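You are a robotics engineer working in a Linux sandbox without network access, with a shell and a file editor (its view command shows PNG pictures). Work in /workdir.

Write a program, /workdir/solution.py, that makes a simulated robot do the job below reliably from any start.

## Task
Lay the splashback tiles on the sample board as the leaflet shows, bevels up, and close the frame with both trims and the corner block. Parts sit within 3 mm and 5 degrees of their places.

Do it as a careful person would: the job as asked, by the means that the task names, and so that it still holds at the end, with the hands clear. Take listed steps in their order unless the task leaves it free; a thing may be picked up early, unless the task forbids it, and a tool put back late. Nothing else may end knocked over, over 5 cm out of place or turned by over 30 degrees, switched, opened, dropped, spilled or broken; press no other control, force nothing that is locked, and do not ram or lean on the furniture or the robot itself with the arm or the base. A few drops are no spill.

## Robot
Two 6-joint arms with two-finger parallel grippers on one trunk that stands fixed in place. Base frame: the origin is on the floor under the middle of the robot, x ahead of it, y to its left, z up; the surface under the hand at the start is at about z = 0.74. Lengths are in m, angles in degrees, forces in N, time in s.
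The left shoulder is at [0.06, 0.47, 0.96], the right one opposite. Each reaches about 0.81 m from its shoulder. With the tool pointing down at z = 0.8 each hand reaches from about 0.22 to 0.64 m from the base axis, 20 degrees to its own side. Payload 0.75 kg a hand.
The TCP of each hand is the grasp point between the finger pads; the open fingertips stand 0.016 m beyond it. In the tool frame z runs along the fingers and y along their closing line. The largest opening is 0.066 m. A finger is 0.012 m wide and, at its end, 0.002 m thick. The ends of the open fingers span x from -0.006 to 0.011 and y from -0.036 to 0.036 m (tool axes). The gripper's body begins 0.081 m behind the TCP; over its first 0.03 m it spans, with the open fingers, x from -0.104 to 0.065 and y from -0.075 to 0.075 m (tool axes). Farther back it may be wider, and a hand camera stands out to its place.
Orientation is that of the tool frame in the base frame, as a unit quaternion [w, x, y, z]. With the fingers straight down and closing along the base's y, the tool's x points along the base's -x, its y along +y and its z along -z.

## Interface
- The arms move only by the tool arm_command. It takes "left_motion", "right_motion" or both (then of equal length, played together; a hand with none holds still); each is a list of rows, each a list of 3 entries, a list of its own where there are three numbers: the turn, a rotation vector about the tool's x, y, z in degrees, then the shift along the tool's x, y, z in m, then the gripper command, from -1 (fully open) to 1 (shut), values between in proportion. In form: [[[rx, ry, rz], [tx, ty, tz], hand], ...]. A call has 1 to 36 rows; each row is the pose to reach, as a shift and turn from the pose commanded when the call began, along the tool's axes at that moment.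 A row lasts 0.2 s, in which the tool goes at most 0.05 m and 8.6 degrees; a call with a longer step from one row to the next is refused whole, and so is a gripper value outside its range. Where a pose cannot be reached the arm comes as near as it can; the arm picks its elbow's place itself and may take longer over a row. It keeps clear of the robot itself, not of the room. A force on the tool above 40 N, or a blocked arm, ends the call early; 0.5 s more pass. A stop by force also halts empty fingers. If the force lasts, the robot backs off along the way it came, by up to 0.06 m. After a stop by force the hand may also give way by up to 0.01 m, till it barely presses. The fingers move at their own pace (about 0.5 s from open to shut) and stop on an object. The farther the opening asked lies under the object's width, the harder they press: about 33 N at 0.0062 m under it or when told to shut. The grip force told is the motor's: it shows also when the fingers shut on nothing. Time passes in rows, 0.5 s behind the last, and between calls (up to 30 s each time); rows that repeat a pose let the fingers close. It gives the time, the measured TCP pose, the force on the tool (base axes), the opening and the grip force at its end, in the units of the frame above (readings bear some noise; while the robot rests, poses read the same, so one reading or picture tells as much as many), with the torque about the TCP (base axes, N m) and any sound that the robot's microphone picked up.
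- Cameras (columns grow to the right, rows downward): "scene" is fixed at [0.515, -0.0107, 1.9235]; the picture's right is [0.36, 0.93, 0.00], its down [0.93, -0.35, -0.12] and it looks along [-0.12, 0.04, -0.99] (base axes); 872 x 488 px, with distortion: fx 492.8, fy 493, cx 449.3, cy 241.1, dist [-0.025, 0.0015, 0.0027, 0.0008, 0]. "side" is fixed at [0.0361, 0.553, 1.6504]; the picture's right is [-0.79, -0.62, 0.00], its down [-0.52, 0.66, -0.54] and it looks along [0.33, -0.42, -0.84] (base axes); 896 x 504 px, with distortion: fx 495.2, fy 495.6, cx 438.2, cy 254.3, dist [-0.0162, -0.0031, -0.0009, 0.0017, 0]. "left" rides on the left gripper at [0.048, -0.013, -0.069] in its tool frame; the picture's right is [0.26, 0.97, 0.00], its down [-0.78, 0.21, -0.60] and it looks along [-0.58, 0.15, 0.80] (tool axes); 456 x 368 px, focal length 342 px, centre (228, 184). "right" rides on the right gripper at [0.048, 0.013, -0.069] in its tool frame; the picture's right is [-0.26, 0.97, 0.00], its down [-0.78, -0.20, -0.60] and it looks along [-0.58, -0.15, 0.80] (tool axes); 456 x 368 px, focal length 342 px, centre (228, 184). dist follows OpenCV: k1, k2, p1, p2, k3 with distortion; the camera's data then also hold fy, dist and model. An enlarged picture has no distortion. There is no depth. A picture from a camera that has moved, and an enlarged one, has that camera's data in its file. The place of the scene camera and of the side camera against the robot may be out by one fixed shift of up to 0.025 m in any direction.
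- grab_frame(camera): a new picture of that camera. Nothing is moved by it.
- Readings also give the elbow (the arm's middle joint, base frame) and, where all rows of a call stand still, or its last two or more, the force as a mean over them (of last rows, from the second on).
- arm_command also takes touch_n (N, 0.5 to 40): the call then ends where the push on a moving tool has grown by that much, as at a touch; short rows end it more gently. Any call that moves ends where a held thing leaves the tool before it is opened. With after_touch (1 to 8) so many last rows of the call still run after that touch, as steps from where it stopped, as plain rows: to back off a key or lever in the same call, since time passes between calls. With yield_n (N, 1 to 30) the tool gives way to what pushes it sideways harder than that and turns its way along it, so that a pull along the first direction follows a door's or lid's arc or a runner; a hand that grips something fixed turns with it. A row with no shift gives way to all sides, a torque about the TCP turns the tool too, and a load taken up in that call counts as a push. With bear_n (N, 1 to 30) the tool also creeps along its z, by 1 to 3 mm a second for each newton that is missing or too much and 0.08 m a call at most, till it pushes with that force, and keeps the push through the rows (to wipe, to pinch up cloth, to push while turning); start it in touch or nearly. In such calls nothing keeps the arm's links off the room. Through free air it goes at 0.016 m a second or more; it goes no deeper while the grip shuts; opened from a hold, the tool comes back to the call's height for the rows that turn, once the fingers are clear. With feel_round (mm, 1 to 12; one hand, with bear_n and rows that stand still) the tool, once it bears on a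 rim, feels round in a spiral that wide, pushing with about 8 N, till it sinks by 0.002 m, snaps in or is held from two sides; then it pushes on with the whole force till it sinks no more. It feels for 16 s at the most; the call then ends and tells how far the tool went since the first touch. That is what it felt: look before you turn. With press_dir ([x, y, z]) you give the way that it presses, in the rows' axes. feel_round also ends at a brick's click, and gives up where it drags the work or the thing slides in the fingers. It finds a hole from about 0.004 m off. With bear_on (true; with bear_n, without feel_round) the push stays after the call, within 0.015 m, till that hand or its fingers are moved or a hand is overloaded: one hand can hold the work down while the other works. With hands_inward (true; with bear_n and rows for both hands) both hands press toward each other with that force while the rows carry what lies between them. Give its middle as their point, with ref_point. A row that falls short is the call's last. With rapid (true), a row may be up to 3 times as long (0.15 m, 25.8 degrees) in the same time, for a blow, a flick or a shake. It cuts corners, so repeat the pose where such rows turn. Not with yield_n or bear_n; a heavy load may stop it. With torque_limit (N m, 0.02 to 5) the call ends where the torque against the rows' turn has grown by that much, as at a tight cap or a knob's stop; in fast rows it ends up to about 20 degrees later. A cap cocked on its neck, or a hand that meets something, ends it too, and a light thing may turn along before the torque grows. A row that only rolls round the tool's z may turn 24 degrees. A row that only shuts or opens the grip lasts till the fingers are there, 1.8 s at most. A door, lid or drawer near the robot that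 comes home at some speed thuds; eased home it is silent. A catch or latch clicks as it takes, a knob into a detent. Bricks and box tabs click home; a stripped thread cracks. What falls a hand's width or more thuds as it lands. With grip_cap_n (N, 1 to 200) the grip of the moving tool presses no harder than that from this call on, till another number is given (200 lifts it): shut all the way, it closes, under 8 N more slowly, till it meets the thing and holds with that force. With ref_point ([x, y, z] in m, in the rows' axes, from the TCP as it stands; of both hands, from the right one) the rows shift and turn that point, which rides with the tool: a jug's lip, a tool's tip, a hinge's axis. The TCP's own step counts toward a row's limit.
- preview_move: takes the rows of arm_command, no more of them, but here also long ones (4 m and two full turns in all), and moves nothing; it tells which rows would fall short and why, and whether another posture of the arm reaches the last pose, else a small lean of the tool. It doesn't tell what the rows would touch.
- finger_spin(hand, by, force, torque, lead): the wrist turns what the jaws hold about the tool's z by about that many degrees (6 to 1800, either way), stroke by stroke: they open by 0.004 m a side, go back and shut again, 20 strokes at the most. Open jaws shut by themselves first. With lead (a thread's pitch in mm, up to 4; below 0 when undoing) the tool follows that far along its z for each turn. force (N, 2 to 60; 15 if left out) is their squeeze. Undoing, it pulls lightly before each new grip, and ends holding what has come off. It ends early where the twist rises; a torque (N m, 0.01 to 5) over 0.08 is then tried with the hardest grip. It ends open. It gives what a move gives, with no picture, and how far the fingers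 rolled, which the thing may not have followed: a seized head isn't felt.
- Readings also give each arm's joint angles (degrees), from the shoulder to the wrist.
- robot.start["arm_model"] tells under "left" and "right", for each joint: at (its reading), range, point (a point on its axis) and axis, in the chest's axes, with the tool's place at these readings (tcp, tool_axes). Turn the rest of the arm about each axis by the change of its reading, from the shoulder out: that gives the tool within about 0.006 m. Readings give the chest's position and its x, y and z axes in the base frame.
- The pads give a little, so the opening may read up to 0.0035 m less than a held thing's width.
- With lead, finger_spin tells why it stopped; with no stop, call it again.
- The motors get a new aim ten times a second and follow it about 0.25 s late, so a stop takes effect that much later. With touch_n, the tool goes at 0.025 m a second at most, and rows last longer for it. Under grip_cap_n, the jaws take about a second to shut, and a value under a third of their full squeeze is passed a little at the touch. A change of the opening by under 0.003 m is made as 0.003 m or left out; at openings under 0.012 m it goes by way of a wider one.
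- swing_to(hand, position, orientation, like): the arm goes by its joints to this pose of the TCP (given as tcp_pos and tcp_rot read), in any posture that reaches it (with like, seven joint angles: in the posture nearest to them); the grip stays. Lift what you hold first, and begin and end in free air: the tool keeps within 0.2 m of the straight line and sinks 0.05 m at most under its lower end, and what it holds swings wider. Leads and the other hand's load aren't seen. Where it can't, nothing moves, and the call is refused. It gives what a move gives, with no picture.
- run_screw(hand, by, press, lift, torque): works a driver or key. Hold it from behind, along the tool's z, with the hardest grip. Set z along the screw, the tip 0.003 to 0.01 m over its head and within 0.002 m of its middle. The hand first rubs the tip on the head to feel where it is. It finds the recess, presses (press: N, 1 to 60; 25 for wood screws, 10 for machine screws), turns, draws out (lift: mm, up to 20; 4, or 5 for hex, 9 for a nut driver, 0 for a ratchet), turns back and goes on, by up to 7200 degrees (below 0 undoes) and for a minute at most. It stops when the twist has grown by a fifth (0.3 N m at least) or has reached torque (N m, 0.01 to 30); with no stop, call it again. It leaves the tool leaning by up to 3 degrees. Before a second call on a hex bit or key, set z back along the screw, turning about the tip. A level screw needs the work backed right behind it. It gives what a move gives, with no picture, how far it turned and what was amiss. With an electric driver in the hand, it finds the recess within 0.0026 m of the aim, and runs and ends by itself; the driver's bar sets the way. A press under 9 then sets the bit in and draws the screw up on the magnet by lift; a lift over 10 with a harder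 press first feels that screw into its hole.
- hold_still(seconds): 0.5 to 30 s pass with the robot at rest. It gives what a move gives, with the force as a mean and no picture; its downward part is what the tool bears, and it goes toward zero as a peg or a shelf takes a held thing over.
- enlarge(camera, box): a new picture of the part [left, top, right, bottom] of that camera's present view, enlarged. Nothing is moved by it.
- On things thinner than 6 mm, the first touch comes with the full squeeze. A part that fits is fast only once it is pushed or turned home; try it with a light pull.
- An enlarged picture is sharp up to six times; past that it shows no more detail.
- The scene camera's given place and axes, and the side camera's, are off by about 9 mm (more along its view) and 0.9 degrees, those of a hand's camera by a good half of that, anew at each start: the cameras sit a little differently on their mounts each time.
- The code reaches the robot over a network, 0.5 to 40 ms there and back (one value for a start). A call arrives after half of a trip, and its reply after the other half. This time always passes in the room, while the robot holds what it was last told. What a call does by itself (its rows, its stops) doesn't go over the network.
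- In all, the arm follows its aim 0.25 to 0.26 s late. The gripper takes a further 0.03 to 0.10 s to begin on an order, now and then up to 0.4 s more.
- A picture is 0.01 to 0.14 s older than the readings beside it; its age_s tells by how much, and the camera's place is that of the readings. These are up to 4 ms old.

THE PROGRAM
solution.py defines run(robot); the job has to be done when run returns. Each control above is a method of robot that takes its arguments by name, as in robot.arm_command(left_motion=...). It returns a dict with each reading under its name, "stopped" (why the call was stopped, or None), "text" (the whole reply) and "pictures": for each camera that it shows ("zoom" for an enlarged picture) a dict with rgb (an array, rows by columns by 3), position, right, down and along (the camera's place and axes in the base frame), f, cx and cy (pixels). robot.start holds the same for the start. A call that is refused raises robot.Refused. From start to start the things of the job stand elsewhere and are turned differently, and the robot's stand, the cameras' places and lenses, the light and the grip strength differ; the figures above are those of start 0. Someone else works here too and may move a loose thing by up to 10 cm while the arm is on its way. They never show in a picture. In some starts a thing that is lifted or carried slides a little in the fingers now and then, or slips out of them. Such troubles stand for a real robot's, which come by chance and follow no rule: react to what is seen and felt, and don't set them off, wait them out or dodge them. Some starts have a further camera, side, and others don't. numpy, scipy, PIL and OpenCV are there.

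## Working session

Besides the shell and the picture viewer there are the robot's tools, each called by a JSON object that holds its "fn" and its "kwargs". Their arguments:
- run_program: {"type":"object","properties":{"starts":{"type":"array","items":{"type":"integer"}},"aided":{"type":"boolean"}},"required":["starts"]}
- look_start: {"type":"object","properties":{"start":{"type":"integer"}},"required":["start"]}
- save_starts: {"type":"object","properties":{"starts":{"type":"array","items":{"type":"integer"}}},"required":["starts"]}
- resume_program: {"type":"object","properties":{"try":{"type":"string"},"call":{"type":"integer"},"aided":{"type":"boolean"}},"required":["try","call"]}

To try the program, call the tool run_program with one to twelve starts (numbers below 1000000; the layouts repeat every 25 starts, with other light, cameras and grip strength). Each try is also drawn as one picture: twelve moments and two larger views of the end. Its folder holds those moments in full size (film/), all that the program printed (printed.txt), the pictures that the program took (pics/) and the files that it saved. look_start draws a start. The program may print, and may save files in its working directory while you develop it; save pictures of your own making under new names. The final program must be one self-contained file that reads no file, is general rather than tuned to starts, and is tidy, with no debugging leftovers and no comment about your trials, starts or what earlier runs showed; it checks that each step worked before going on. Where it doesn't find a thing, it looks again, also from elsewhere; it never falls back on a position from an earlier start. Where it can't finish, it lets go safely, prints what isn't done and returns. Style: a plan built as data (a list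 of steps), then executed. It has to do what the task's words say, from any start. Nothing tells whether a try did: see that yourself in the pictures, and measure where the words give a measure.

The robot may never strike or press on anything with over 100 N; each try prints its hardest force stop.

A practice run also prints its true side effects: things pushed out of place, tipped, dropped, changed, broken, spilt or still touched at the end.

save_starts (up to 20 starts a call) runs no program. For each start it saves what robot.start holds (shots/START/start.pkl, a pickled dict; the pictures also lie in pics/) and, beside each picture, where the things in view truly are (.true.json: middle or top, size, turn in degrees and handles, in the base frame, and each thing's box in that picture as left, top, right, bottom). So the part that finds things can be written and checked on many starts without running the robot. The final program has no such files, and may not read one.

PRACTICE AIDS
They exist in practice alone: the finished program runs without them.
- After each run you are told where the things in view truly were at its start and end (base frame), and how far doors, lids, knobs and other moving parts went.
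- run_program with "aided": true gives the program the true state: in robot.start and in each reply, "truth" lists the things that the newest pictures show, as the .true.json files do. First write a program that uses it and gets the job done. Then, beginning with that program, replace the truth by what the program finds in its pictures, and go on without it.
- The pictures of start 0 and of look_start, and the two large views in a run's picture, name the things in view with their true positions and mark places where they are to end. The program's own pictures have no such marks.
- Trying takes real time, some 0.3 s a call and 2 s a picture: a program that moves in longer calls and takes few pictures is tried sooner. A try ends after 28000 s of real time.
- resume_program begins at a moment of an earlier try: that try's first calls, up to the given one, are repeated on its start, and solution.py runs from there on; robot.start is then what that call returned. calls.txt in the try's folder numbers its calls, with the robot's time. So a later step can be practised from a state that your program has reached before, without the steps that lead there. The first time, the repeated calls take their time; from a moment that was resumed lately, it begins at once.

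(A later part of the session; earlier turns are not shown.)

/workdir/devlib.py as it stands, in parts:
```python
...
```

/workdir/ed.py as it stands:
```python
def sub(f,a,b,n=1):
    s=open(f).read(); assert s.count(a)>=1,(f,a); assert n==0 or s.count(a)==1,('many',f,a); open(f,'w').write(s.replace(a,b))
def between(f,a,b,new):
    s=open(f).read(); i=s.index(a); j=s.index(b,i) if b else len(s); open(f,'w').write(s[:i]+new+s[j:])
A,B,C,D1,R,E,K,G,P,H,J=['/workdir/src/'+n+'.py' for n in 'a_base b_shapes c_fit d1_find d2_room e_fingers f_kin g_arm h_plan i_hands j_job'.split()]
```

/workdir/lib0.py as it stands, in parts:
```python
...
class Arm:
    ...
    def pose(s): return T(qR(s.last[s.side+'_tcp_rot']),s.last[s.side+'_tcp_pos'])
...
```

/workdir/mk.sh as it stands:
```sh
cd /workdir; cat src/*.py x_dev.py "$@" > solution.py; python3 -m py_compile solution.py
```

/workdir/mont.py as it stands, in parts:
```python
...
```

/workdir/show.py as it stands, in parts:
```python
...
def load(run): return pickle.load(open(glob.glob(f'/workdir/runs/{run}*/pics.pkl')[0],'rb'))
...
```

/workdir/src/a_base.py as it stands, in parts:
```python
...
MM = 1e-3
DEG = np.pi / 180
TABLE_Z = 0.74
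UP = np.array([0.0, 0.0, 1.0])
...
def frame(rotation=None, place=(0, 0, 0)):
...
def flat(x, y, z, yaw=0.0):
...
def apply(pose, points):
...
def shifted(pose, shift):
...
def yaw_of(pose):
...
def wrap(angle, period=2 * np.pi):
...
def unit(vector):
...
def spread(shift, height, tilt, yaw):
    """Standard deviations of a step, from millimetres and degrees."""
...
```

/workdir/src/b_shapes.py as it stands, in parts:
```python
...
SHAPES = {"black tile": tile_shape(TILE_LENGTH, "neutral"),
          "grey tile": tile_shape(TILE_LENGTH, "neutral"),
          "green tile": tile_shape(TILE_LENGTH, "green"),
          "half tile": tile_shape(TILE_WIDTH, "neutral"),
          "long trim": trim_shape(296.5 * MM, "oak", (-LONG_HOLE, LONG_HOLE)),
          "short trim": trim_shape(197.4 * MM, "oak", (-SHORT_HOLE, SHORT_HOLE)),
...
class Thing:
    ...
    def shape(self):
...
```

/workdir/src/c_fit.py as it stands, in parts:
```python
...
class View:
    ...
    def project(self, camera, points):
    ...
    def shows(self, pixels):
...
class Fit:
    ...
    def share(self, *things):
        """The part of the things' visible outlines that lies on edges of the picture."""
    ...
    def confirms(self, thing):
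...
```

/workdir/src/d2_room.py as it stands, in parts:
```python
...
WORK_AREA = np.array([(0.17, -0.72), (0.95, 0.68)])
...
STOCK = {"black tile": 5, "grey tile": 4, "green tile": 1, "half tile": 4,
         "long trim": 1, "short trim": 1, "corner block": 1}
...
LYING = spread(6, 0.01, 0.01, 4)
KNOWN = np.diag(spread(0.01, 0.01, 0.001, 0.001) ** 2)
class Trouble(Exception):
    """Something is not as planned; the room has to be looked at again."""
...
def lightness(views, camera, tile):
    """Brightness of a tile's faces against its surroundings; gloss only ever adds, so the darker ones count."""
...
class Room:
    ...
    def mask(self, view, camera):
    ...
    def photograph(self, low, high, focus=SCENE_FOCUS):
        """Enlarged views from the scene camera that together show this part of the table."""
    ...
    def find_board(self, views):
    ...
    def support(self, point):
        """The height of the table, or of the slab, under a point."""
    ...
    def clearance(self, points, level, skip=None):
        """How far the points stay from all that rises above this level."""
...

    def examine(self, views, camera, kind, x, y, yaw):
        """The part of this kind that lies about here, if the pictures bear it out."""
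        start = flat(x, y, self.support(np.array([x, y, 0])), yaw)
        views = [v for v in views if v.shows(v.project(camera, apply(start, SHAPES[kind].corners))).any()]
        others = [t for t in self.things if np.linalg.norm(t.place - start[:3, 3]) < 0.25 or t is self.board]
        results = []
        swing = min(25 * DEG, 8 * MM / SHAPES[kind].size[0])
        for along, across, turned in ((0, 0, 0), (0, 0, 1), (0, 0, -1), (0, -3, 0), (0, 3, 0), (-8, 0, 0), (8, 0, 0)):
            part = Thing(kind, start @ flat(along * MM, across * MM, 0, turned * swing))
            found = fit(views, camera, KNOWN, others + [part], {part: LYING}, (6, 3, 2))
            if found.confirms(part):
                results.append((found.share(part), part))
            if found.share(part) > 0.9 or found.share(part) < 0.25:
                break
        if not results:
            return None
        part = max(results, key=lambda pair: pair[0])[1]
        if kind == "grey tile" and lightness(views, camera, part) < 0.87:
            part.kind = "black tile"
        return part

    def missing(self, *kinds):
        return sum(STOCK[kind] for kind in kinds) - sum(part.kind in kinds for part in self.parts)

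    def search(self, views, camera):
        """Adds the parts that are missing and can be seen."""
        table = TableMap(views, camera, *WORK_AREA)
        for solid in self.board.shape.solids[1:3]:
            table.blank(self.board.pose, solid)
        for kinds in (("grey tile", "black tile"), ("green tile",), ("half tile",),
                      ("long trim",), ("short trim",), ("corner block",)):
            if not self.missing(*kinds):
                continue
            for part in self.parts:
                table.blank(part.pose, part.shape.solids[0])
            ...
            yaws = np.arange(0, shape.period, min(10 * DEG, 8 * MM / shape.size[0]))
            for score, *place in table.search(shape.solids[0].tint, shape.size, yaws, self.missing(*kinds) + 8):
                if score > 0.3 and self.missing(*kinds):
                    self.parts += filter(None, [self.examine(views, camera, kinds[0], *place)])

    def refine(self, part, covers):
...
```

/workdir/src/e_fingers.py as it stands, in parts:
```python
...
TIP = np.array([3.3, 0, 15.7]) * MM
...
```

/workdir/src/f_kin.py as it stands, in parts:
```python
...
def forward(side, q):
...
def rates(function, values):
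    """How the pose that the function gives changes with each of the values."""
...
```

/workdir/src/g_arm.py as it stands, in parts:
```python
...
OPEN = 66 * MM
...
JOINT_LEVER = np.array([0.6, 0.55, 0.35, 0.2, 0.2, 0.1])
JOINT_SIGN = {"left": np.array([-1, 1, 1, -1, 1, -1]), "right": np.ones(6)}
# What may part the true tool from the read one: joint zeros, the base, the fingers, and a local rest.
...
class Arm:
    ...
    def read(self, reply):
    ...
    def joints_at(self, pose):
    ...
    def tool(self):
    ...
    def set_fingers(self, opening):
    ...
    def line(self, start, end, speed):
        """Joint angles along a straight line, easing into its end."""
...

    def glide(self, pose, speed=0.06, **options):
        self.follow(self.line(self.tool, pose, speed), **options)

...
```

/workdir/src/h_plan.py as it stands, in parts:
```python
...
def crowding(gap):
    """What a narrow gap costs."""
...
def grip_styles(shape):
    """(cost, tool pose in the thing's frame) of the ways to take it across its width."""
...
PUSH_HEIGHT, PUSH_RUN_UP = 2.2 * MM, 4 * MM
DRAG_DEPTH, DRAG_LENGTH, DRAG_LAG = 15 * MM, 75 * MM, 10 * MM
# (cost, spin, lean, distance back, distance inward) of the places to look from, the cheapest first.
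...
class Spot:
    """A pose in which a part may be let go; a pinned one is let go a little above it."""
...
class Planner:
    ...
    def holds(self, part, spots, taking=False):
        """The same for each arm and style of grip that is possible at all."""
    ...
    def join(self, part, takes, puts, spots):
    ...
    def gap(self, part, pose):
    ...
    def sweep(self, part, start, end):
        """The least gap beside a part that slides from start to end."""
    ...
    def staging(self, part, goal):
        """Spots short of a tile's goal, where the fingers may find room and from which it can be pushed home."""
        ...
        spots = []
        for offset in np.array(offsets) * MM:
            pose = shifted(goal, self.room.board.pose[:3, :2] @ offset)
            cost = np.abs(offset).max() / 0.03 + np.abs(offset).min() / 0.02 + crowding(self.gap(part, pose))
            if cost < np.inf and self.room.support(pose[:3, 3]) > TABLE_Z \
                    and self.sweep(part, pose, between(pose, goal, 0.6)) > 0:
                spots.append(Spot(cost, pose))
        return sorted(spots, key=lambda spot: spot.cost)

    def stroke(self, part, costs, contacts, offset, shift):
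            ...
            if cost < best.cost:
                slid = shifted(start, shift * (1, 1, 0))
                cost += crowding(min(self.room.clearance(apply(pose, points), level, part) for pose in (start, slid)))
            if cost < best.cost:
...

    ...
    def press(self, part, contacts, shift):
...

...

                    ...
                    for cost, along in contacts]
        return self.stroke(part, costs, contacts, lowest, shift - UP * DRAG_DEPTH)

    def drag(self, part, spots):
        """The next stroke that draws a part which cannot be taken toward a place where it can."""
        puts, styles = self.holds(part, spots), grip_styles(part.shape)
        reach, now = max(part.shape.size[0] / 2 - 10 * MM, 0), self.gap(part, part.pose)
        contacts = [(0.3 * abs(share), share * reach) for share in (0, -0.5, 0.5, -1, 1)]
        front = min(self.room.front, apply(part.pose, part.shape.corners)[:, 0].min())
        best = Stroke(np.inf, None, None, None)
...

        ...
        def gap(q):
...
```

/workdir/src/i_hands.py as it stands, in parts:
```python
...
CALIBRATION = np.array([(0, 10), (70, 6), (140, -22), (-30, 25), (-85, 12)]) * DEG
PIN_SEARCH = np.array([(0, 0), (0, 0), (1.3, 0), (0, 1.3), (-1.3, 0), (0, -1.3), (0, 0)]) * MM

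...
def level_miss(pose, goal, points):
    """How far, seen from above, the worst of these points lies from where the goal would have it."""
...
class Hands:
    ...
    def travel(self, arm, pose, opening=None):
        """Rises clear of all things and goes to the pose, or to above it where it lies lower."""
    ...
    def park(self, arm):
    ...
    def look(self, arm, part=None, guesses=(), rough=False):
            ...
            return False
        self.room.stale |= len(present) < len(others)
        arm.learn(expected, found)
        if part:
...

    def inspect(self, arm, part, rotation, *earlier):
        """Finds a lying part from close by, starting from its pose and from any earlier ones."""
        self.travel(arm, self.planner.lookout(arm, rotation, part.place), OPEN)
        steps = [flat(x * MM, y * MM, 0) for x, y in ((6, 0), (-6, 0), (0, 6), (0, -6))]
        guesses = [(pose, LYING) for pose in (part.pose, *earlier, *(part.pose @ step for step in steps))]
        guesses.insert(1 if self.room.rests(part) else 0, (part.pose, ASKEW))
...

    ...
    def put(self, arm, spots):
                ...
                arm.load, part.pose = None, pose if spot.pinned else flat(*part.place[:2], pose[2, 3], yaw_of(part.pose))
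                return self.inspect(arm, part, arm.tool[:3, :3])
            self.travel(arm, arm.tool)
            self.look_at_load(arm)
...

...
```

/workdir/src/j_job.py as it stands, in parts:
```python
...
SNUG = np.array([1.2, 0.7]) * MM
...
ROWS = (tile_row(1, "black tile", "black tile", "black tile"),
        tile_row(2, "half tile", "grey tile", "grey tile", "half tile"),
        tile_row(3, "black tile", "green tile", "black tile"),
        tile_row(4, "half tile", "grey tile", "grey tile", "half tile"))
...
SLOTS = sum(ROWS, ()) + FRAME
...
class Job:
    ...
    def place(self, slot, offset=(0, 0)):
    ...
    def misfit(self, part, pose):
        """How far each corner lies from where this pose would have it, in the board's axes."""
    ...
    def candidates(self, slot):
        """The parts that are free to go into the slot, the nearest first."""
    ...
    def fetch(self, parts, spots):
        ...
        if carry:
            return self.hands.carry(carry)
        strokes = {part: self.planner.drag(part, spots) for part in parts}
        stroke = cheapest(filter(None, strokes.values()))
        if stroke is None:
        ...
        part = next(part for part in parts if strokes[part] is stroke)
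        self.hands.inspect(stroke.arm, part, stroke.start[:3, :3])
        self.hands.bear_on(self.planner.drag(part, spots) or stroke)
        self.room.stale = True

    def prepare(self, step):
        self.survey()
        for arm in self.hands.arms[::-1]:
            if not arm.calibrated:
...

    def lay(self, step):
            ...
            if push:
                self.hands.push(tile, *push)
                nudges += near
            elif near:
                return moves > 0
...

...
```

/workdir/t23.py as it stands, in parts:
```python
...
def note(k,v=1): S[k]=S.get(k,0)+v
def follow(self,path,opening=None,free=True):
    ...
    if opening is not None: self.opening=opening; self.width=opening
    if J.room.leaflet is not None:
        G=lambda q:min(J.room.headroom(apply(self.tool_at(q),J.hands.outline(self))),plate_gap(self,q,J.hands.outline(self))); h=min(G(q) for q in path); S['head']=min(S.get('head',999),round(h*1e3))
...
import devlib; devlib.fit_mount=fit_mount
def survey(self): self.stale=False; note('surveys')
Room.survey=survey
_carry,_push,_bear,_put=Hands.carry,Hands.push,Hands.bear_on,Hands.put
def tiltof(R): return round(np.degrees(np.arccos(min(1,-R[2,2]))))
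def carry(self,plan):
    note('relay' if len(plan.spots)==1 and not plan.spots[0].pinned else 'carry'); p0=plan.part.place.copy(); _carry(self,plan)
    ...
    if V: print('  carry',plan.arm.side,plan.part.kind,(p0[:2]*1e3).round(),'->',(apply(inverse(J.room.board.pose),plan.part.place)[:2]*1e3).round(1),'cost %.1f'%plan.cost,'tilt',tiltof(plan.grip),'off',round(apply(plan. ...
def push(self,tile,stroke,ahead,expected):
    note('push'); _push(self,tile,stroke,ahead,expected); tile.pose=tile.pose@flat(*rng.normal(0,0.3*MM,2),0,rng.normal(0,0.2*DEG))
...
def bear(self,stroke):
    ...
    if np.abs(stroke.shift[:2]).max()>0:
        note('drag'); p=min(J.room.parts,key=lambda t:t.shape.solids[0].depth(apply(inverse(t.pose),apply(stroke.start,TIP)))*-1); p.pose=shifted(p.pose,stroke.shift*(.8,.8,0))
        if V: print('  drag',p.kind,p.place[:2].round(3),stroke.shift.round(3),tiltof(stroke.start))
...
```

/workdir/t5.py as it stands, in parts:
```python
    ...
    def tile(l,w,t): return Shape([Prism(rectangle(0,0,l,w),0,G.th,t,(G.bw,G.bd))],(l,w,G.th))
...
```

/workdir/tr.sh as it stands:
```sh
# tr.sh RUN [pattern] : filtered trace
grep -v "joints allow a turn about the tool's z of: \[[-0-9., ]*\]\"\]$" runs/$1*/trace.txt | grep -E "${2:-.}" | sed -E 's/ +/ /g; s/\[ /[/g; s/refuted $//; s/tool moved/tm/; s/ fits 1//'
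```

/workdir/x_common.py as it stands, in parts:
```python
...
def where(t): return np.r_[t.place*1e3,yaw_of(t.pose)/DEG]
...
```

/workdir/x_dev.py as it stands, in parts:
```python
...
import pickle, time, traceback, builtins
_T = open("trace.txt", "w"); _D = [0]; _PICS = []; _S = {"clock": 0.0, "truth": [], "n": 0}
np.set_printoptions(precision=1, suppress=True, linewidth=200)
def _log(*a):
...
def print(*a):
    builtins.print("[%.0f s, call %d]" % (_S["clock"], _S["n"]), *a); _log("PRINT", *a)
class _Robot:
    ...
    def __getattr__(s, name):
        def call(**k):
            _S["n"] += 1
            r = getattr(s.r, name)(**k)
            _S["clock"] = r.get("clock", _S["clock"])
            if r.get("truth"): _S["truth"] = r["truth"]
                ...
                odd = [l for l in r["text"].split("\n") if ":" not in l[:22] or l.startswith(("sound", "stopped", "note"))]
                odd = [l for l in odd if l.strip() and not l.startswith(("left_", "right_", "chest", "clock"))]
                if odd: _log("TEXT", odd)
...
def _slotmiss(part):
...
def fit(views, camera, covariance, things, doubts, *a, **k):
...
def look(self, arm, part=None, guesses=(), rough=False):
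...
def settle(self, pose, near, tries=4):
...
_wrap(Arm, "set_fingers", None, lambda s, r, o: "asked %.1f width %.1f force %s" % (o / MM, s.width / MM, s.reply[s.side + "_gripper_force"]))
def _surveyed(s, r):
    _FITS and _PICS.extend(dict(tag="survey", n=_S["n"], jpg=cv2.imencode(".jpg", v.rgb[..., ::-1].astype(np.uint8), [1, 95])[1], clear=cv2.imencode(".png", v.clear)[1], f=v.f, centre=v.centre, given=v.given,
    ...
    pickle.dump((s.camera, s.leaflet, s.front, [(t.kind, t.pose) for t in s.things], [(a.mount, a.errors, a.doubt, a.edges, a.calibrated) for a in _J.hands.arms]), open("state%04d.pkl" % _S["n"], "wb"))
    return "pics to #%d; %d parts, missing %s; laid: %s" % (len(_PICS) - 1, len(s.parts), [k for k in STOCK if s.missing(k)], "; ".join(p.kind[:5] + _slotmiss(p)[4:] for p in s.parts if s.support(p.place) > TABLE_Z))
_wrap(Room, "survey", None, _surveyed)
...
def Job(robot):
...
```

View /workdir/v/a.jpg

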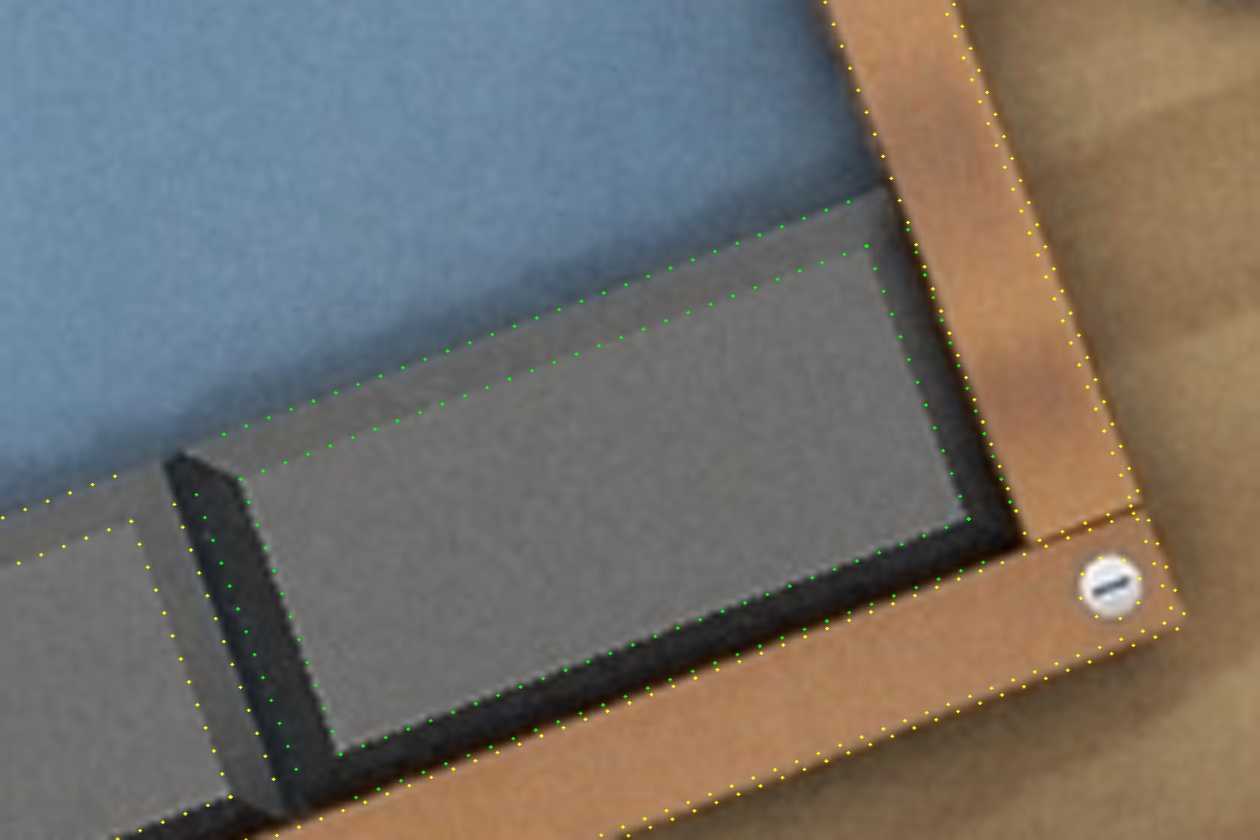

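```bash
cd /workdir && cat >> devlib.py <<'E'
class Fake:
    def __init__(s,n): s.start=pickle.load(open(f'/workdir/shots/{n%25}/start.pkl','rb'))
def restore(run,n):
    f=glob.glob(f'/workdir/runs/{run}*/state{n:04d}.pkl')[0]; J=Job(Fake(int(f.split('start')[1].split('/')[0])))
    R=J.room; R.camera,R.leaflet,R.front,th,arms=pickle.load(open(f,'rb')); th=[Thing(*t) for t in th]; R.board,R.parts=th[0],th[1:]; R.stale=False
    for a,s in zip(J.hands.arms,arms): a.mount,a.errors,a.doubt,a.edges,a.calibrated=s; a.busy=False
    return J
E
cat > t24.py <<'E'
from devlib import *
J=restore('013',175); P=J.planner
slot=ROWS[0][2]; tile=J.candidates(slot)[0]; goal=J.place(slot,SNUG)
sp=P.staging(tile,goal); print(len(sp),[(np.round(J.misfit(Thing(tile.kind,s.pose),goal).mean(0)[:2]*1e3,1).tolist(),round(s.cost,1)) for s in sp[:50]])
puts=P.holds(tile,sp); takes=P.holds(tile,[Spot(0,tile.pose)],True)
st=grip_styles(tile.shape)
for n,d in (('puts',puts),('takes',takes)): print(n,[(a.side,k,round(h[0],1)) for (a,k),h in d.items()])
E
python3 t24.py
```

```text
0 []
puts []
takes [('left', 3, np.float64(0.6)), ('left', 4, np.float64(0.2)), ('left', 6, np.float64(0.1)), ('left', 7, np.float64(0.1)), ('left', 8, np.float64(0.1)), ('left', 9, np.float64(0.1)), ('left', 10, np.float64(0.1)), ('left', 11, np.float64(0.1)), ('left', 12, np.float64(0.2)), ('left', 13, np.float64(0.2)), ('left', 14, np.float64(0.1)), ('left', 15, np.float64(0.2)), ('left', 16, np.float64(0.2)), ('left', 17, np.float64(0.2)), ('left', 18, np.float64(0.5)), ('left', 20, np.float64(0.3)), ('left', 21, np.float64(0.2)), ('left', 22, np.float64(0.2)), ('left', 23, np.float64(0.2)), ('left', 24, np.float64(0.2)), ('left', 25, np.float64(0.2)), ('left', 26, np.float64(0.2)), ('left', 27, np.float64(0.2)), ('left',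 28, np.float64(0.2)), ('left', 29, np.float64(0.2)), ('right', 0, np.float64(0.5)), ('right', 1, np.float64(0.2)), ('right', 2, np.float64(0.3)), ('right', 3, np.float64(0.0)), ('right', 4, np.float64(0.0)), ('right', 5, np.float64(0.1)), ('right', 6, np.float64(0.1)), ('right', 7, np.float64(0.1)), ('right', 8, np.float64(0.1)), ('right', 9, np.float64(0.1)), ('right', 10, np.float64(0.2)), ('right', 11, np.float64(0.1)), ('right', 12, np.float64(0.2)), ('right', 13, np.float64(0.2)), ('right', 14, np.float64(0.2)), ('right', 15, np.float64(0.3)), ('right', 16, np.float64(0.3)), ('right', 17, np.float64(0.3)), ('right', 18, np.float64(0.2)), ('right', 19, np.float64(0.2)), ('right', 20, np.float64(0.2)), ('right', 21, np.float64(0.2)), ('right', 22, np.float64(0.2)), ('right', 23, np.float64(0.2)), ('right', 24, np.float64(0.2)), ('right', 25, np.float64(0.2)), ('right', 26, np.float64(0.2)), ('right', 27, np.float64(0.2)), ('right', 28, np.float64(0.2)), ('right', 29, np.float64(0.2))]
```

```bash
cd /workdir && python3 - <<'E'
from ed import *
between(R,"    def examine(","    def missing(",'''    def examine(self, views, camera, kind, start):
        """The part of this kind that lies about here, if the pictures bear it out."""
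        views = [v for v in views if v.shows(v.project(camera, apply(start, SHAPES[kind].corners))).any()]
        others = [t for t in self.things if np.linalg.norm(t.place - start[:3, 3]) < 0.25 or t is self.board]
        results = []
        swing = min(25 * DEG, 8 * MM / SHAPES[kind].size[0])
        for along, across, turned in NEAR_MISSES if views else ():
            part = Thing(kind, start @ flat(along * MM, across * MM, 0, turned * swing))
            found = fit(views, camera, KNOWN, others + [part], {part: LYING}, (6, 3, 2))
            if found.confirms(part):
                results.append((found.share(part), part))
            if found.share(part) > 0.9 or found.share(part) < 0.25 and not results:
                break
        if not results:
            return None
        part = max(results, key=lambda pair: pair[0])[1]
        if kind == "grey tile" and lightness(views, camera, part) < 0.87:
            part.kind = "black tile"
        return part

''')
sub(R,"KNOWN = ","NEAR_MISSES = ((0, 0, 0), (0, 0, 1), (0, 0, -1), (0, -4, 0), (0, 4, 0), (-6, 0, 0), (6, 0, 0))\nKNOWN = ")
sub(R,'''            for score, *place in table.search(shape.solids[0].tint, shape.size, yaws, self.missing(*kinds) + 8):
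                if score > 0.3 and self.missing(*kinds):
                    self.parts += filter(None, [self.examine(views, camera, kinds[0], *place)])
''','''            for score, x, y, yaw in table.search(shape.solids[0].tint, shape.size, yaws, self.missing(*kinds) + 8):
                if score > 0.3 and self.missing(*kinds):
                    start = flat(x, y, self.support(np.array([x, y, 0])), yaw)
                    self.parts += filter(None, [self.examine(views, camera, kinds[0], start)])
''')
between(R,"    def survey(self):",None,'''    def recheck(self, views):
        """Brings the parts that these views show up to date; drops those that are gone."""
        def shown(part):
            corners = apply(part.pose, part.shape.corners)
            return np.any([view.shows(view.project(self.camera, corners)) for view in views], 0).mean() > 0.7

        parts = list(filter(shown, self.parts))
        found = fit(views, self.camera, KNOWN, self.things, dict.fromkeys(parts, LYING), (5, 3, 2))
        for part in sorted(parts, key=found.share):
            if found.share(part) < 0.9:
                self.parts.remove(part)
                self.parts += filter(None, [self.examine(views, self.camera, part.kind, part.pose)])

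    def survey(self, points=None):
        """Looks at the table round these points, or at all of it, and seeks what is missing."""
        views = self.photograph(*WORK_AREA if points is None else (points.min(0), points.max(0)))
        first, count = self.board is None, len(self.parts)
        if first:
            self.find_board(views)
        for view in views:
            self.mask(view, self.camera)
        self.recheck(views)
        if self.missing(*STOCK):
            self.search(views, self.camera)
        self.stale = points is not None and (self.stale or len(self.parts) < count)
        if first:
            self.camera = fit(views, self.camera, np.diag(spread(1, 10, 0.7, 0.01) ** 2), self.things,
                              dict.fromkeys(self.things, LYING), (4, 2, 2)).camera
            self.front = min(apply(t.pose, t.shape.corners)[:, 0].min() for t in self.things)
        return views
''')
# planner
sub(P,'''            pose = shifted(goal, self.room.board.pose[:3, :2] @ offset)
            cost = np.abs(offset).max() / 0.03 + np.abs(offset).min() / 0.02 + crowding(self.gap(part, pose))
            if cost < np.inf and self.room.support(pose[:3, 3]) > TABLE_Z \\
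                    and self.sweep(part, pose, between(pose, goal, 0.6)) > 0:
''','''            pose, lane = (shifted(goal, self.room.board.pose[:3, :2] @ shift)
                          for shift in (offset, np.where(np.abs(offset) < 5 * MM, offset, np.sign(offset) * 5 * MM)))
            cost = np.abs(offset).max() / 0.03 + np.abs(offset).min() / 0.02 + crowding(self.gap(part, pose))
            if cost < np.inf and self.room.support(pose[:3, 3]) > TABLE_Z:
                cost += max(1 - self.sweep(part, pose, lane) / (2 * MM), 0) ** 2
            if cost < 8 and self.room.support(pose[:3, 3]) > TABLE_Z:
''')
sub(P,"DRAG_DEPTH, DRAG_LENGTH, DRAG_LAG = 15 * MM, 75 * MM, 10 * MM","DRAG_LENGTH, DRAG_LAG = 75 * MM, 5 * MM")
sub(P,"lowest, shift - UP * DRAG_DEPTH)","lowest, shift)")
sub(P,'''                slid = shifted(start, shift * (1, 1, 0))
                cost += crowding(min(self.room.clearance(apply(pose, points), level, part) for pose in (start, slid)))''','''                cost += crowding(min(self.room.clearance(apply(pose, points), level, part) for pose in (start, end)))''')
sub(P,'''        puts, styles = self.holds(part, spots), grip_styles(part.shape)
''','''        puts, styles = self.holds(part, spots), grip_styles(part.shape)
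        if not puts or self.holds(part, [Spot(0, part.pose)], True) and self.room.support(part.place) > TABLE_Z:
            return None
''')
# arm
sub(G,"JOINT_SIGN =","JOINT_STIFFNESS = np.array([70, 270, 260, 38, 38, 20])\nJOINT_SIGN =")
sub(G,"    def glide(",'''    def loaded(self, q, force):
        """Where the soft joints have to be sent for the fingertips to exert this force at q."""
        return q + force @ rates(lambda v: forward(self.side, v) @ frame(None, TIP), q)[:3] / JOINT_STIFFNESS

    def glide(''')
# hands
sub(H,"        self.room.stale |= len(present) < len(others)\n","")
sub(H,'''                return self.inspect(arm, part, arm.tool[:3, :3])
''','''                return self.inspect(arm, part, arm.tool[:3, :3]) if spot.pinned else None
''')
between(H,"    def push(",None,'''    def poise(self, arm, start):
        """Brings the shut fingertips over the start of a stroke, after a look from there."""
        self.travel(arm, start, OPEN)
        self.look(arm)
        arm.set_fingers(0.0)
        arm.settle(shifted(start, UP * (arm.tool - start)[2, 3]), lambda pose: level_miss(pose, start, [TIP]) < 2 * MM)

    def push(self, tile, stroke, ahead, expected):
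        """Pushes a tile by its side, stopping short at first because the joints move in jerks."""
        arm, start, end = stroke.arm, stroke.start, shifted(stroke.start, stroke.shift)
        self.poise(arm, start)
        arm.glide(start)
        arm.settle(start, lambda pose: np.linalg.norm(apply(pose, TIP) - apply(start, TIP)) < 1.5 * MM, 2)
        if (arm.tool - start)[2, 3] > 3.5 * MM:
            raise Trouble(f"the fingers do not get down beside the {tile.kind}")
        arm.glide(shifted(end, -ahead * 0.8 * MM), 0.025, free=False)
        arm.settle(end, lambda pose: (apply(end, TIP) - apply(pose, TIP)) @ ahead < 0.35 * MM, 3)
        arm.glide(shifted(arm.tool, UP * 0.03 - ahead * 3 * MM), 0.08)
        tile.pose = expected

    def bear_on(self, stroke):
        """Presses the shut fingertips on a part's top and draws them along, if the stroke has a shift."""
        arm, start = stroke.arm, shifted(stroke.start, -UP * 1.5 * MM)
        self.poise(arm, start)
        arm.glide(shifted(start, UP * 4 * MM))
        down = -UP * PRESS_FORCE
        along = down + unit(stroke.shift) * PRESS_FORCE * FLOOR_FRICTION
        path = arm.line(start, shifted(start, stroke.shift), 0.035)
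        arm.follow([arm.loaded(arm.joints_at(start), force) for force in (down / 3, down * 2 / 3, down, down, along)]
                   + [arm.loaded(q, along) for q in path], free=False)
        height = (arm.tool - stroke.start)[2, 3]
        arm.follow([arm.loaded(arm.q, force) for force in (down, down / 2)]
                   + arm.line(arm.tool, shifted(arm.tool, UP * 0.03), 0.05))
        return height
''')
sub(H,"PIN_SEARCH =","PRESS_FORCE, FLOOR_FRICTION = 10.0, 0.5\nPIN_SEARCH =")
sub(H,'''    def inspect(self, arm, part, rotation, *earlier):
        """Finds a lying part from close by, starting from its pose and from any earlier ones."""''','''    def inspect(self, arm, part, rotation):
        """Finds a lying part from close by."""''')
sub(H,"(part.pose, *earlier, *(part","(part.pose, *(part")
# job
sub(J,'''    def survey(self):
        for arm in self.hands.arms:
            self.hands.park(arm)
        self.room.survey()
''','''    def survey(self, part=None):
        """Takes the arms out of the way and looks at the whole table, or at a part and, if it is there, the board."""
        for arm in self.hands.arms:
            self.hands.park(arm)
        if part is None:
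            return self.room.survey()
        points = apply(part.pose, part.shape.corners)
        if self.room.support(part.place) > TABLE_Z:
            return self.room.survey(np.vstack([points, [self.place(slot)[:3, 3] for slot in SLOTS]]))
        return self.room.survey(np.vstack([points - 0.03, points + 0.03]))
''')
sub(J,'''            return self.hands.carry(carry)
''','''            self.hands.carry(carry)
            return self.survey(carry.part)
''')
between(J,"        self.hands.inspect(stroke.arm, part, stroke.start[:3, :3])\n        self.hands.bear_on(self.planner","    def prepare",'''        self.hands.inspect(stroke.arm, part, stroke.start[:3, :3])
        stroke = self.planner.drag(part, spots) or stroke
        self.hands.bear_on(stroke)
        part.pose = shifted(part.pose, stroke.shift)
        return self.survey(part)

''')
sub(J,'''                self.hands.push(tile, *push)
''','''                self.hands.push(tile, *push)
                self.survey(tile)
''')
s=open('x_dev.py').read()
s=s.replace('def _surveyed(s, r):','def _surveyed(s, r, *a):').replace('''            _S["n"] += 1
''','''            _S["n"] += 1
            if _S["n"] > _MAXCALLS or _S.get("troubles", 0) > _MAXTROUBLES: raise KeyError("dev abort")
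''').replace('''_log("PRINT", *a)''','''_log("PRINT", *a); _S["troubles"] = _S.get("troubles", 0) + 1''').replace('_T = open(','_MAXCALLS, _MAXTROUBLES = 1100, 4\n_T = open(')
s=s.replace('''odd = [l for l in odd if l.strip() and not l.startswith(("left_", "right_", "chest", "clock"))]''','''odd = [l for l in odd if l.strip() and not l.startswith(("left_", "right_", "chest", "clock", "left joints allow", "right joints allow"))]''')
s=s.replace('''"; ".join(p.kind[:5] + _slotmiss(p)[4:] for p in s.parts if s.support(p.place) > TABLE_Z))''','''_laid(s))''')
s=s.replace('''def _surveyed(''','''def _laid(s):
    out = []
    for k, slot in enumerate(SLOTS):
        for p in s.parts:
            m = _J.misfit(p, _J.place(slot)) / MM
            if p.kind == slot.kind and np.abs(m.mean(0)).max() < 20:
                out.append("%d:%.1f,%.1f" % (k, *m.mean(0)[:2]) + ("/%.1f" % (wrap(yaw_of(p.pose) - yaw_of(_J.place(slot)), p.shape.period) / DEG)))
    return " ".join(out)
def _surveyed(''')
open('x_dev.py','w').write(s)
s=open('t23.py').read()
s=s.replace("def survey(self): self.stale=False; note('surveys')","def survey(self,points=None): self.stale=False; note('surveys' if points is None else 'views')")
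s=s.replace("; p.pose=shifted(p.pose,stroke.shift*(.8,.8,0))","")
s=s.replace("class Fake:\n    def __init__(s,n): s.start=pickle.load(open(f'shots/{n}/start.pkl','rb'))\n","")
s=s.replace("    if J.room.leaflet is not None:","    if J.room.leaflet is not None and len(path):")
open('t23.py','w').write(s)
E
python3 t24.py | cut -c1-600; python3 t23.py 0 12; cat > x_pins.py <<'E'
PLAN = [PLAN[0], *PLAN[-4:-1]]
E
bash mk.sh x_pins.py
```

```text
21 [([-60.0, -3.5], np.float64(2.3)), ([-8.0, -3.5], np.float64(2.4)), ([-10.0, -3.5], np.float64(2.5)), ([-12.0, -3.5], np.float64(2.6)), ([-14.0, -3.5], np.float64(2.6)), ([-17.0, -3.5], np.float64(2.7)), ([-75.0, -3.5], np.float64(2.8)), ([-21.0, -3.5], np.float64(2.8)), ([-27.0, -3.5], np.float64(3.0)), ([-60.0, -2.0], np.float64(3.2)), ([-35.0, -3.5], np.float64(3.2)), ([-90.0, -3.5], np.float64(3.3)), ([-45.0, -3.5], np.float64(3.5)), ([-75.0, -2.0], np.float64(3.7)), ([-105.0, -3.5], np.float64(3.8)), ([-90.0, -2.0], np.float64(4.2)), ([-105.0, -2.0], np.float64(4.7)), ([-60.0, 0.0], np
puts [('right', 0, np.float64(2.3)), ('right', 1, np.float64(2.3)), ('right', 2, np.float64(2.3)), ('right', 3, np.float64(2.3)), ('right', 4, np.float64(2.3)), ('right', 5, np.float64(2.3)), ('right', 6, np.float64(2.3)), ('right', 7, np.float64(2.4)), ('right', 8, np.float64(2.3)), ('right', 9, np.float64(2.4)), ('right', 10, np.float64(2.4)), ('right', 11, np.float64(2.4)), ('right', 12, np.float64(2.4)), ('right', 13, np.float64(2.4)), ('right', 14, np.float64(2.4)), ('right', 15, np.float64(2.5)), ('right', 16, np.float64(2.5)), ('right', 17, np.float64(2.5)), ('right', 18, np.float64(2.4
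takes [('left', 3, np.float64(0.6)), ('left', 4, np.float64(0.2)), ('left', 6, np.float64(0.1)), ('left', 7, np.float64(0.1)), ('left', 8, np.float64(0.1)), ('left', 9, np.float64(0.1)), ('left', 10, np.float64(0.1)), ('left', 11, np.float64(0.1)), ('left', 12, np.float64(0.2)), ('left', 13, np.float64(0.2)), ('left', 14, np.float64(0.1)), ('left', 15, np.float64(0.2)), ('left', 16, np.float64(0.2)), ('left', 17, np.float64(0.2)), ('left', 18, np.float64(0.5)), ('left', 20, np.float64(0.3)), ('left', 21, np.float64(0.2)), ('left', 22, np.float64(0.2)), ('left', 23, np.float64(0.2)), ('left', 2
0 [0.61 0.1 ] True 0 t 18 {'calls': 406, 'surveys': 7, 'rows': 3114, 'head': 8, 'looks': 83, 'carry': 17, 'maxcost': 3.6, 'views': 37, 'push': 18, 'pushcost': 1.3, 'relay': 2}
12 [0.51 0.2 ] True 0 t 37 {'calls': 411, 'surveys': 7, 'rows': 3142, 'head': -13, 'looks': 86, 'carry': 17, 'maxcost': 4.3, 'views': 38, 'push': 17, 'pushcost': 1.5, 'drag': 3, 'relay': 1}
```

{"fn": "run_program", "kwargs": {"starts": [0,5]}}

```text
start 0: the program ran to its end; ended at 140 s after 94 calls; force stops 0; side effects: panel corner is still touched; picture: runs/014_start0/film.png
truly, at the start (base frame, m): black tile middle [0.401, 0.487, 0.745], turned 167.0 degrees; black tile middle [0.432, 0.247, 0.745], turned 84.0 degrees; black tile middle [0.524, -0.291, 0.745], turned -160.0 degrees; grey half tile middle [0.411, -0.275, 0.745], turned -2.0 degrees; grey tile middle [0.325, 0.184, 0.745], turned -112.0 degrees; grey tile middle [0.535, 0.343, 0.745], turned -84.0 degrees; grey half tile middle [0.418, -0.362, 0.745], turned -116.0 degrees; black tile middle [0.649, 0.209, 0.745], turned 28.0 degrees; green tile middle [0.415, -0.502, 0.745], turned -83.0 degrees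; black tile middle [0.635, 0.335, 0.745], turned 125.0 degrees; grey half tile middle [0.336, -0.31, 0.745], turned -144.0 degrees; grey tile middle [0.428, 0.36, 0.745], turned 3.0 degrees; grey tile middle [0.541, 0.201, 0.745], turned -99.0 degrees; grey half tile middle [0.677, -0.339, 0.745], turned -143.0 degrees; short oak trim middle [0.61, -0.38, 0.747], turned -90.0 degrees; long oak trim middle [0.308, -0.065, 0.747], turned -89.0 degrees
truly, at the end (base frame, m): black tile middle [0.401, 0.487, 0.745], turned 167.0 degrees; black tile middle [0.432, 0.247, 0.745], turned 84.0 degrees; black tile middle [0.524, -0.291, 0.745], turned -160.0 degrees; grey half tile middle [0.411, -0.275, 0.745], turned -2.0 degrees; grey tile middle [0.325, 0.184, 0.745], turned -112.0 degrees; grey tile middle [0.535, 0.343, 0.745], turned -84.0 degrees; grey half tile middle [0.418, -0.362, 0.745], turned -116.0 degrees; black tile middle [0.649, 0.209, 0.745], turned 28.0 degrees; green tile middle [0.415, -0.502, 0.745], turned -83.0 degrees; black tile middle [0.635, 0.335, 0.745], turned 125.0 degrees; grey half tile middle [0.336, -0.31, 0.745], turned -144.0 degrees; grey tile middle [0.428, 0.36, 0.745], turned 3.0 degrees; grey tile middle [0.541, 0.201, 0.745], turned -99.0 degrees; grey half tile middle [0.677, -0.339, 0.745], turned -143.0 degrees; short oak trim middle [0.61, -0.38, 0.747], turned -90.0 degrees; long oak trim middle [0.308, -0.065, 0.747], turned -89.0 degrees
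[91 s, call 50] Trouble: the corner block is not where it should be.
[96 s, call 54] While letting go: the corner block is not where it should be.
[116 s, call 72] Trouble: the corner block is not where it should be.
[121 s, call 76] While letting go: the corner block is not where it should be.
[140 s, call 94] Trouble: the corner block is not where it should be.
[140 s, call 95] t call last):
  File "solution.py", line 1958, in run
    try: _run(_Robot(robot))
         ~~~~^^^^^^^^^^^^^^^
  File "solution.py", line 1837, in run
    all(job.do(step) for step in PLAN)
    ~~~^^^^^^^^^^^^^^^^^^^^^^^^^^^^^^^
  File "solution.py", line 1837, in <genexpr>
    all(job.do(step) for step in PLAN)
        ~~~~~~^^^^^^
  File "solution.py", line 1878, in new
    try: r = old(self, *a, **k)
             ~~~^^^^^^^^^^^^^^^
  File "solution.py", line 1831, in do
    self.let_go()
    ~~~~~~~~~~~^^
  File "solution.py", line 1878, in new
    try: r = old(self, *a, **k)
             ~~~^^^^^^^^^^^^^^^
  File "solution.py", line 1812, in let_go
    self.hands.travel(arm, arm.tool)
    ~~~~~~~~~~~~~~~~~^^^^^^^^^^^^^^^
  File "solution.py", line 1442, in travel
    arm.follow(rise + self.planner.route(arm, arm.joints_at(start), goal, points), opening)
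    ~~~~~~~~~~^^^^^^^^^^^^^^^^^^^^^^^^^^^^^^^^^^^^^^^^^^^^^^^^^^^^^^^^^^^^^^^^^^^^^^^^^^^^^
  File "solution.py", line 1003, in follow
    self.send(aims, opening)
    ~~~~~~~~~^^^^^^^^^^^^^^^
  File "solution.py", line 984, in send
    self.read(self.robot.arm_command(**{f"{self.side}_motion": rows}))
              ~~~~~~~~~~~~~~~~~~~~~~^^^^^^^^^^^^^^^^^^^^^^^^^^^^^^^^^
  File "solution.py", line 1857, in call
    if _S["n"] > _MAXCALLS or _S.get("troubles", 0) > _MAXTROUBLES: raise KeyError("dev abort")
                                                                    ^^^^^^^^^^^^^^^^^^^^^^^^^^^
KeyError: 'dev abort'

cpu 18 s

start 5: the program ran to its end; ended at 221 s after 159 calls; force stops 0; side effects: none; picture: runs/014_start5/film.png
truly, at the start (base frame, m): black tile middle [0.302, 0.31, 0.745], turned -3.0 degrees; black tile middle [0.38, 0.182, 0.745], turned -87.0 degrees; black tile middle [0.391, -0.38, 0.745], turned 80.0 degrees; grey half tile middle [0.378, -0.275, 0.745], turned 143.0 degrees; grey tile middle [0.285, 0.185, 0.745], turned 117.0 degrees; grey tile middle [0.452, 0.378, 0.745], turned -91.0 degrees; grey half tile middle [0.639, -0.275, 0.745], turned 169.0 degrees; black tile middle [0.576, 0.26, 0.745], turned -170.0 degrees; green tile middle [0.278, -0.575, 0.745], turned 69.0 degrees; black tile middle [0.602, 0.406, 0.745], turned 95.0 degrees; grey half tile middle [0.381, -0.497, 0.745], turned -154.0 degrees; grey tile middle [0.315, 0.456, 0.745], turned 162.0 degrees; grey tile middle [0.461, 0.23, 0.745], turned -98.0 degrees; grey half tile middle [0.516, -0.492, 0.745], turned 24.0 degrees; short oak trim middle [0.56, -0.372, 0.747], turned 178.0 degrees; long oak trim middle [0.272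, -0.102, 0.747], turned -95.0 degrees
truly, at the end (base frame, m): black tile middle [0.302, 0.31, 0.745], turned -3.0 degrees; black tile middle [0.38, 0.182, 0.745], turned -87.0 degrees; black tile middle [0.391, -0.38, 0.745], turned 80.0 degrees; grey half tile middle [0.378, -0.275, 0.745], turned 143.0 degrees; grey tile middle [0.285, 0.185, 0.745], turned 117.0 degrees; grey tile middle [0.452, 0.378, 0.745], turned -91.0 degrees; grey half tile middle [0.639, -0.275, 0.745], turned 169.0 degrees; black tile middle [0.576, 0.26, 0.745], turned -170.0 degrees; green tile middle [0.278, -0.575, 0.745], turned 69.0 degrees; black tile middle [0.602, 0.406, 0.745], turned 95.0 degrees; grey half tile middle [0.381, -0.497, 0.745], turned -154.0 degrees; grey tile middle [0.315, 0.456, 0.745], turned 162.0 degrees; grey tile middle [0.461, 0.23, 0.745], turned -98.0 degrees; grey half tile middle [0.516, -0.492, 0.745], turned 24.0 degrees; short oak trim middle [0.465, -0.207, 0.759], turned -180.0 degrees; long oak trim middle [0.358, -0.05, 0.759], turned -90.0 degrees
[221 s, call 159] Not done: the black tile in row 1, place 1; the black tile in row 1, place 2; the black tile in row 1, place 3; the half tile in row 2, place 1; the grey tile in row 2, place 2; the grey tile in row 2, place 3; the half tile in row 2, place 4; the black tile in row 3, place 1; the green tile in row 3, place 2; the black tile in row 3, place 3; the half tile in row 4, place 1; the grey tile in row 4, place 2; the grey tile in row 4, place 3; the half tile in row 4, place 4.
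cpu 23 s
```

```bash
cd /workdir; bash tr.sh 014_start0 | sed -n '/DO (.pin/,$p' | cut -c1-230 | head -90
```

```text
 71.1 41 DO ('pin', ['the corner block on the corner pin'])
 71.1 41 CARRY right corner block [513.6 -466. 740. ] cost 0.6 tilt 0 off 0 spots 1
 82.8 45 look#19 True share 0.97 of 181 tm [-0.7 0.7 -0.2] [-0. 0.2 0.1] corner block [12. 16.] [12. 16.] vs guess [-0. -0.2 -0. -0. 0. -0.2] b(-100.3 -555.0 -0.0 | 0.0 -0.0 24.9) 
 82.8 45 TAKE 
 84.2 46 settle x0 True miss [-0.5 0.4 0. ] rot [-0.1 0.1 -0.2] F [-6.1 -0.1 2.2]
 85.5 47 glide: miss [-0.1 -0.1 0.6] rot [-0.2 -0. 0. ] F [0.9 0.5 2.4]
 85.5 47 settle x0 True miss [-0.1 -0.1 0.6] rot [-0.2 -0. 0. ] F [0.9 0.5 2.4]
 86.7 48 set_fingers: asked 7.0 width 15.4 force 31.7
 86.7 48 take: width 15.4 miss [-0.1 -0.2 0.2] rot [-0.1 -0.2 0.1] F [3. 1. 9.]
 86.7 48 PUT 
 90.8 50 look#20 raised fits 5 share 0.83 of 53 tm [0.1 -0. 0. ] [0. -0. -0.] corner block [1. 4.] [2. 8.] vs guess [102.2 -251.1 -38.4 0. 0.3 24.7] b(-100.3 -555.0 -0.0 | 0.0 -0.0 24.9) 
 90.8 50 !! trouble in put the corner block is not where it should be
 90.8 50 !! trouble in carry the corner block is not where it should be
 90.8 50 PRINT Trouble: the corner block is not where it should be.
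 90.8 50 LET_GO 
 93.0 52 PUT 
 95.6 54 look#21 raised fits 5 share 0.80 of 41 tm [0. -0. 0.] [0. -0. -0.] corner block [1. 3.] [2. 8.] vs guess [166.1 -435.3 -38.9 -0.1 -0.2 -35.9] b(-100.3 -555.0 -0.0 | 0.0 -0.0 24.9) 
 95.6 54 !! trouble in put the corner block is not where it should be
 95.6 54 PRINT While letting go: the corner block is not where it should be.
 101.2 65 survey: pics to #30; 17 parts, missing []; laid: 
 101.2 65 CARRY right corner block [348. -31.6 740. ] cost 0.1 tilt 0 off 0 spots 1
 107.9 67 look#31 True fits 2 share 0.90 of 231 tm [-0.1 -0.5 0.3] [-0. 0.1 -0. ] corner block [10. 16.] [12. 16.] vs guess [-0. 0.7 -2.2 -0.5 4.4 -9.9] b(-272.8 -122.4 -2.2 | 3.9 2.1 63.7) 
 107.9 67 TAKE 
 109.7 68 settle x0 True miss [0.6 -0.6 0. ] rot [-0.4 -0. -0. ] F [-5.8 -8.2 0.3]
 111.2 69 glide: miss [0.5 0.3 -0.3] rot [-0.1 -0.2 0.1] F [0.3 0.1 1.3]
 111.2 69 settle x0 True miss [0.5 0.3 -0.3] rot [-0.1 -0.2 0.1] F [0.3 0.1 1.3]
 112.3 70 set_fingers: asked 7.0 width 15.4 force 31.3
 112.3 70 take: width 15.4 miss [0.8 0.8 -0.5] rot [0.1 -0.2 0. ] F [1.5 1.7 4. ]
 112.3 70 PUT 
 115.8 72 look#32 raised fits 5 share 0.82 of 51 tm [0.1 0.3 -0.1] [0. -0. 0.] corner block [1. 4.] [2. 8.] vs guess [-63. 183.5 -41.1 2.2 3.9 63.5] b(-272.8 -122.4 -2.2 | 3.9 2.1 63.7) 
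 115.8 72 !! trouble in put the corner block is not where it should be
 115.8 72 !! trouble in carry the corner block is not where it should be
 115.8 72 PRINT Trouble: the corner block is not where it should be.
 115.8 72 LET_GO 
 118.0 74 PUT 
 120.6 76 look#33 raised fits 5 share 0.87 of 38 tm [0. 0. -0.] [0. -0. 0.] corner block [1. 4.] [2. 7.] vs guess [0.9 0. -40.1 0.2 4.3 2.7] b(-272.8 -122.4 -2.2 | 3.9 2.1 63.7) 
 120.6 76 !! trouble in put the corner block is not where it should be
 120.6 76 PRINT While letting go: the corner block is not where it should be.
 126.4 87 survey: pics to #42; 17 parts, missing []; laid: 
 126.4 87 CARRY right corner block [346.4 -32.6 737.9] cost 0.1 tilt 0 off 0 spots 1
 132.1 89 look#43 True share 0.94 of 165 tm [0.4 -0.4 0.3] [-0.1 -0. -0. ] corner block [12. 15.] [12. 16.] vs guess [1.7 1.4 -1.9 1.7 -0.8 0.1] b(-272.7 -122.6 -4.0 | 3.9 0.2 63.9) 
 132.1 89 TAKE 
 133.3 90 settle x0 True miss [1.1 1.6 -0. ] rot [0.1 0.1 0.1] F [-4. -8.1 1.4]
 134.8 91 glide: miss [-0. 1.4 0.3] rot [0.5 -0.2 0.3] F [0. 0. 2.5]
 134.8 91 settle x0 True miss [-0. 1.4 0.3] rot [0.5 -0.2 0.3] F [0. 0. 2.5]
 136.0 92 set_fingers: asked 7.0 width 15.4 force 31.2
 136.0 92 take: width 15.4 miss [-0.4 0.8 -0.8] rot [0.2 -0.4 0.2] F [-0.4 -1.4 3.9]
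 136.0 92 PUT 
 139.5 94 look#44 raised fits 5 share 0.82 of 51 tm [-0.2 0.2 -0.1] [0. -0. 0.] corner block [1. 5.] [2. 8.] vs guess [-64.9 183.7 -43.5 3.1 2.4 64. ] b(-272.7 -122.6 -4.0 | 3.9 0.2 63.9) 
 139.5 94 !! trouble in put the corner block is not where it should be
 139.5 94 !! trouble in carry the corner block is not where it should be
 139.5 94 PRINT Trouble: the corner block is not where it should be.
 139.5 94 LET_GO 
 139.5 95 PRINT t call last):
 File "solution.py", line 1958, in run
 try: _run(_Robot(robot))
 ~~~~^^^^^^^^^^^^^^^
 File "solution.py", line 1837, in run
 all(job.do(step) for step in PLAN)
 ~~~^^^^^^^^^^^^^^^^^^^^^^^^^^^^^^^
 File "solution.py", line 1837, in <genexpr>
 all(job.do(step) for step in PLAN)
 ~~~~~~^^^^^^
 File "solution.py", line 1878, in new
 try: r = old(self, *a, **k)
 ~~~^^^^^^^^^^^^^^^
 File "solution.py", line 1831, in do
 self.let_go()
 ~~~~~~~~~~~^^
 File "solution.py", line 1878, in new
 try: r = old(self, *a, **k)
 ~~~^^^^^^^^^^^^^^^
 File "solution.py", line 1812, in let_go
 self.hands.travel(arm, arm.tool)
 ~~~~~~~~~~~~~~~~~^^^^^^^^^^^^^^^
 File "solution.py", line 1442, in travel
 arm.follow(rise + self.planner.route(arm, arm.joints_at(start), goal, points), opening)
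 ~~~~~~~~~~^^^^^^^^^^^^^^^^^^^^^^^^^^^^^^^^^^^^^^^^^^^^^^^^^^^^^^^^^^^^^^^^^^^^^^^^^^^^^
 File "solution.py", line 1003, in follow
 self.send(aims, opening)
 ~~~~~~~~~^^^^^^^^^^^^^^^
 File "solution.py", line 984, in send
 self.read(self.robot.arm_command(**{f"{self.side}_motion": rows}))
 ~~~~~~~~~~~~~~~~~~~~~~^^^^^^^^^^^^^^^^^^^^^^^^^^^^^^^^^
 File "solution.py", line 1857, in call
 if _S["n"] > _MAXCALLS or _S.get("troubles", 0) > _MAXTROUBLES: raise KeyError("dev abort")
 ^^^^^^^^^^^^^^^^^^^^^^^^^^^
KeyError: 'dev abort'
```

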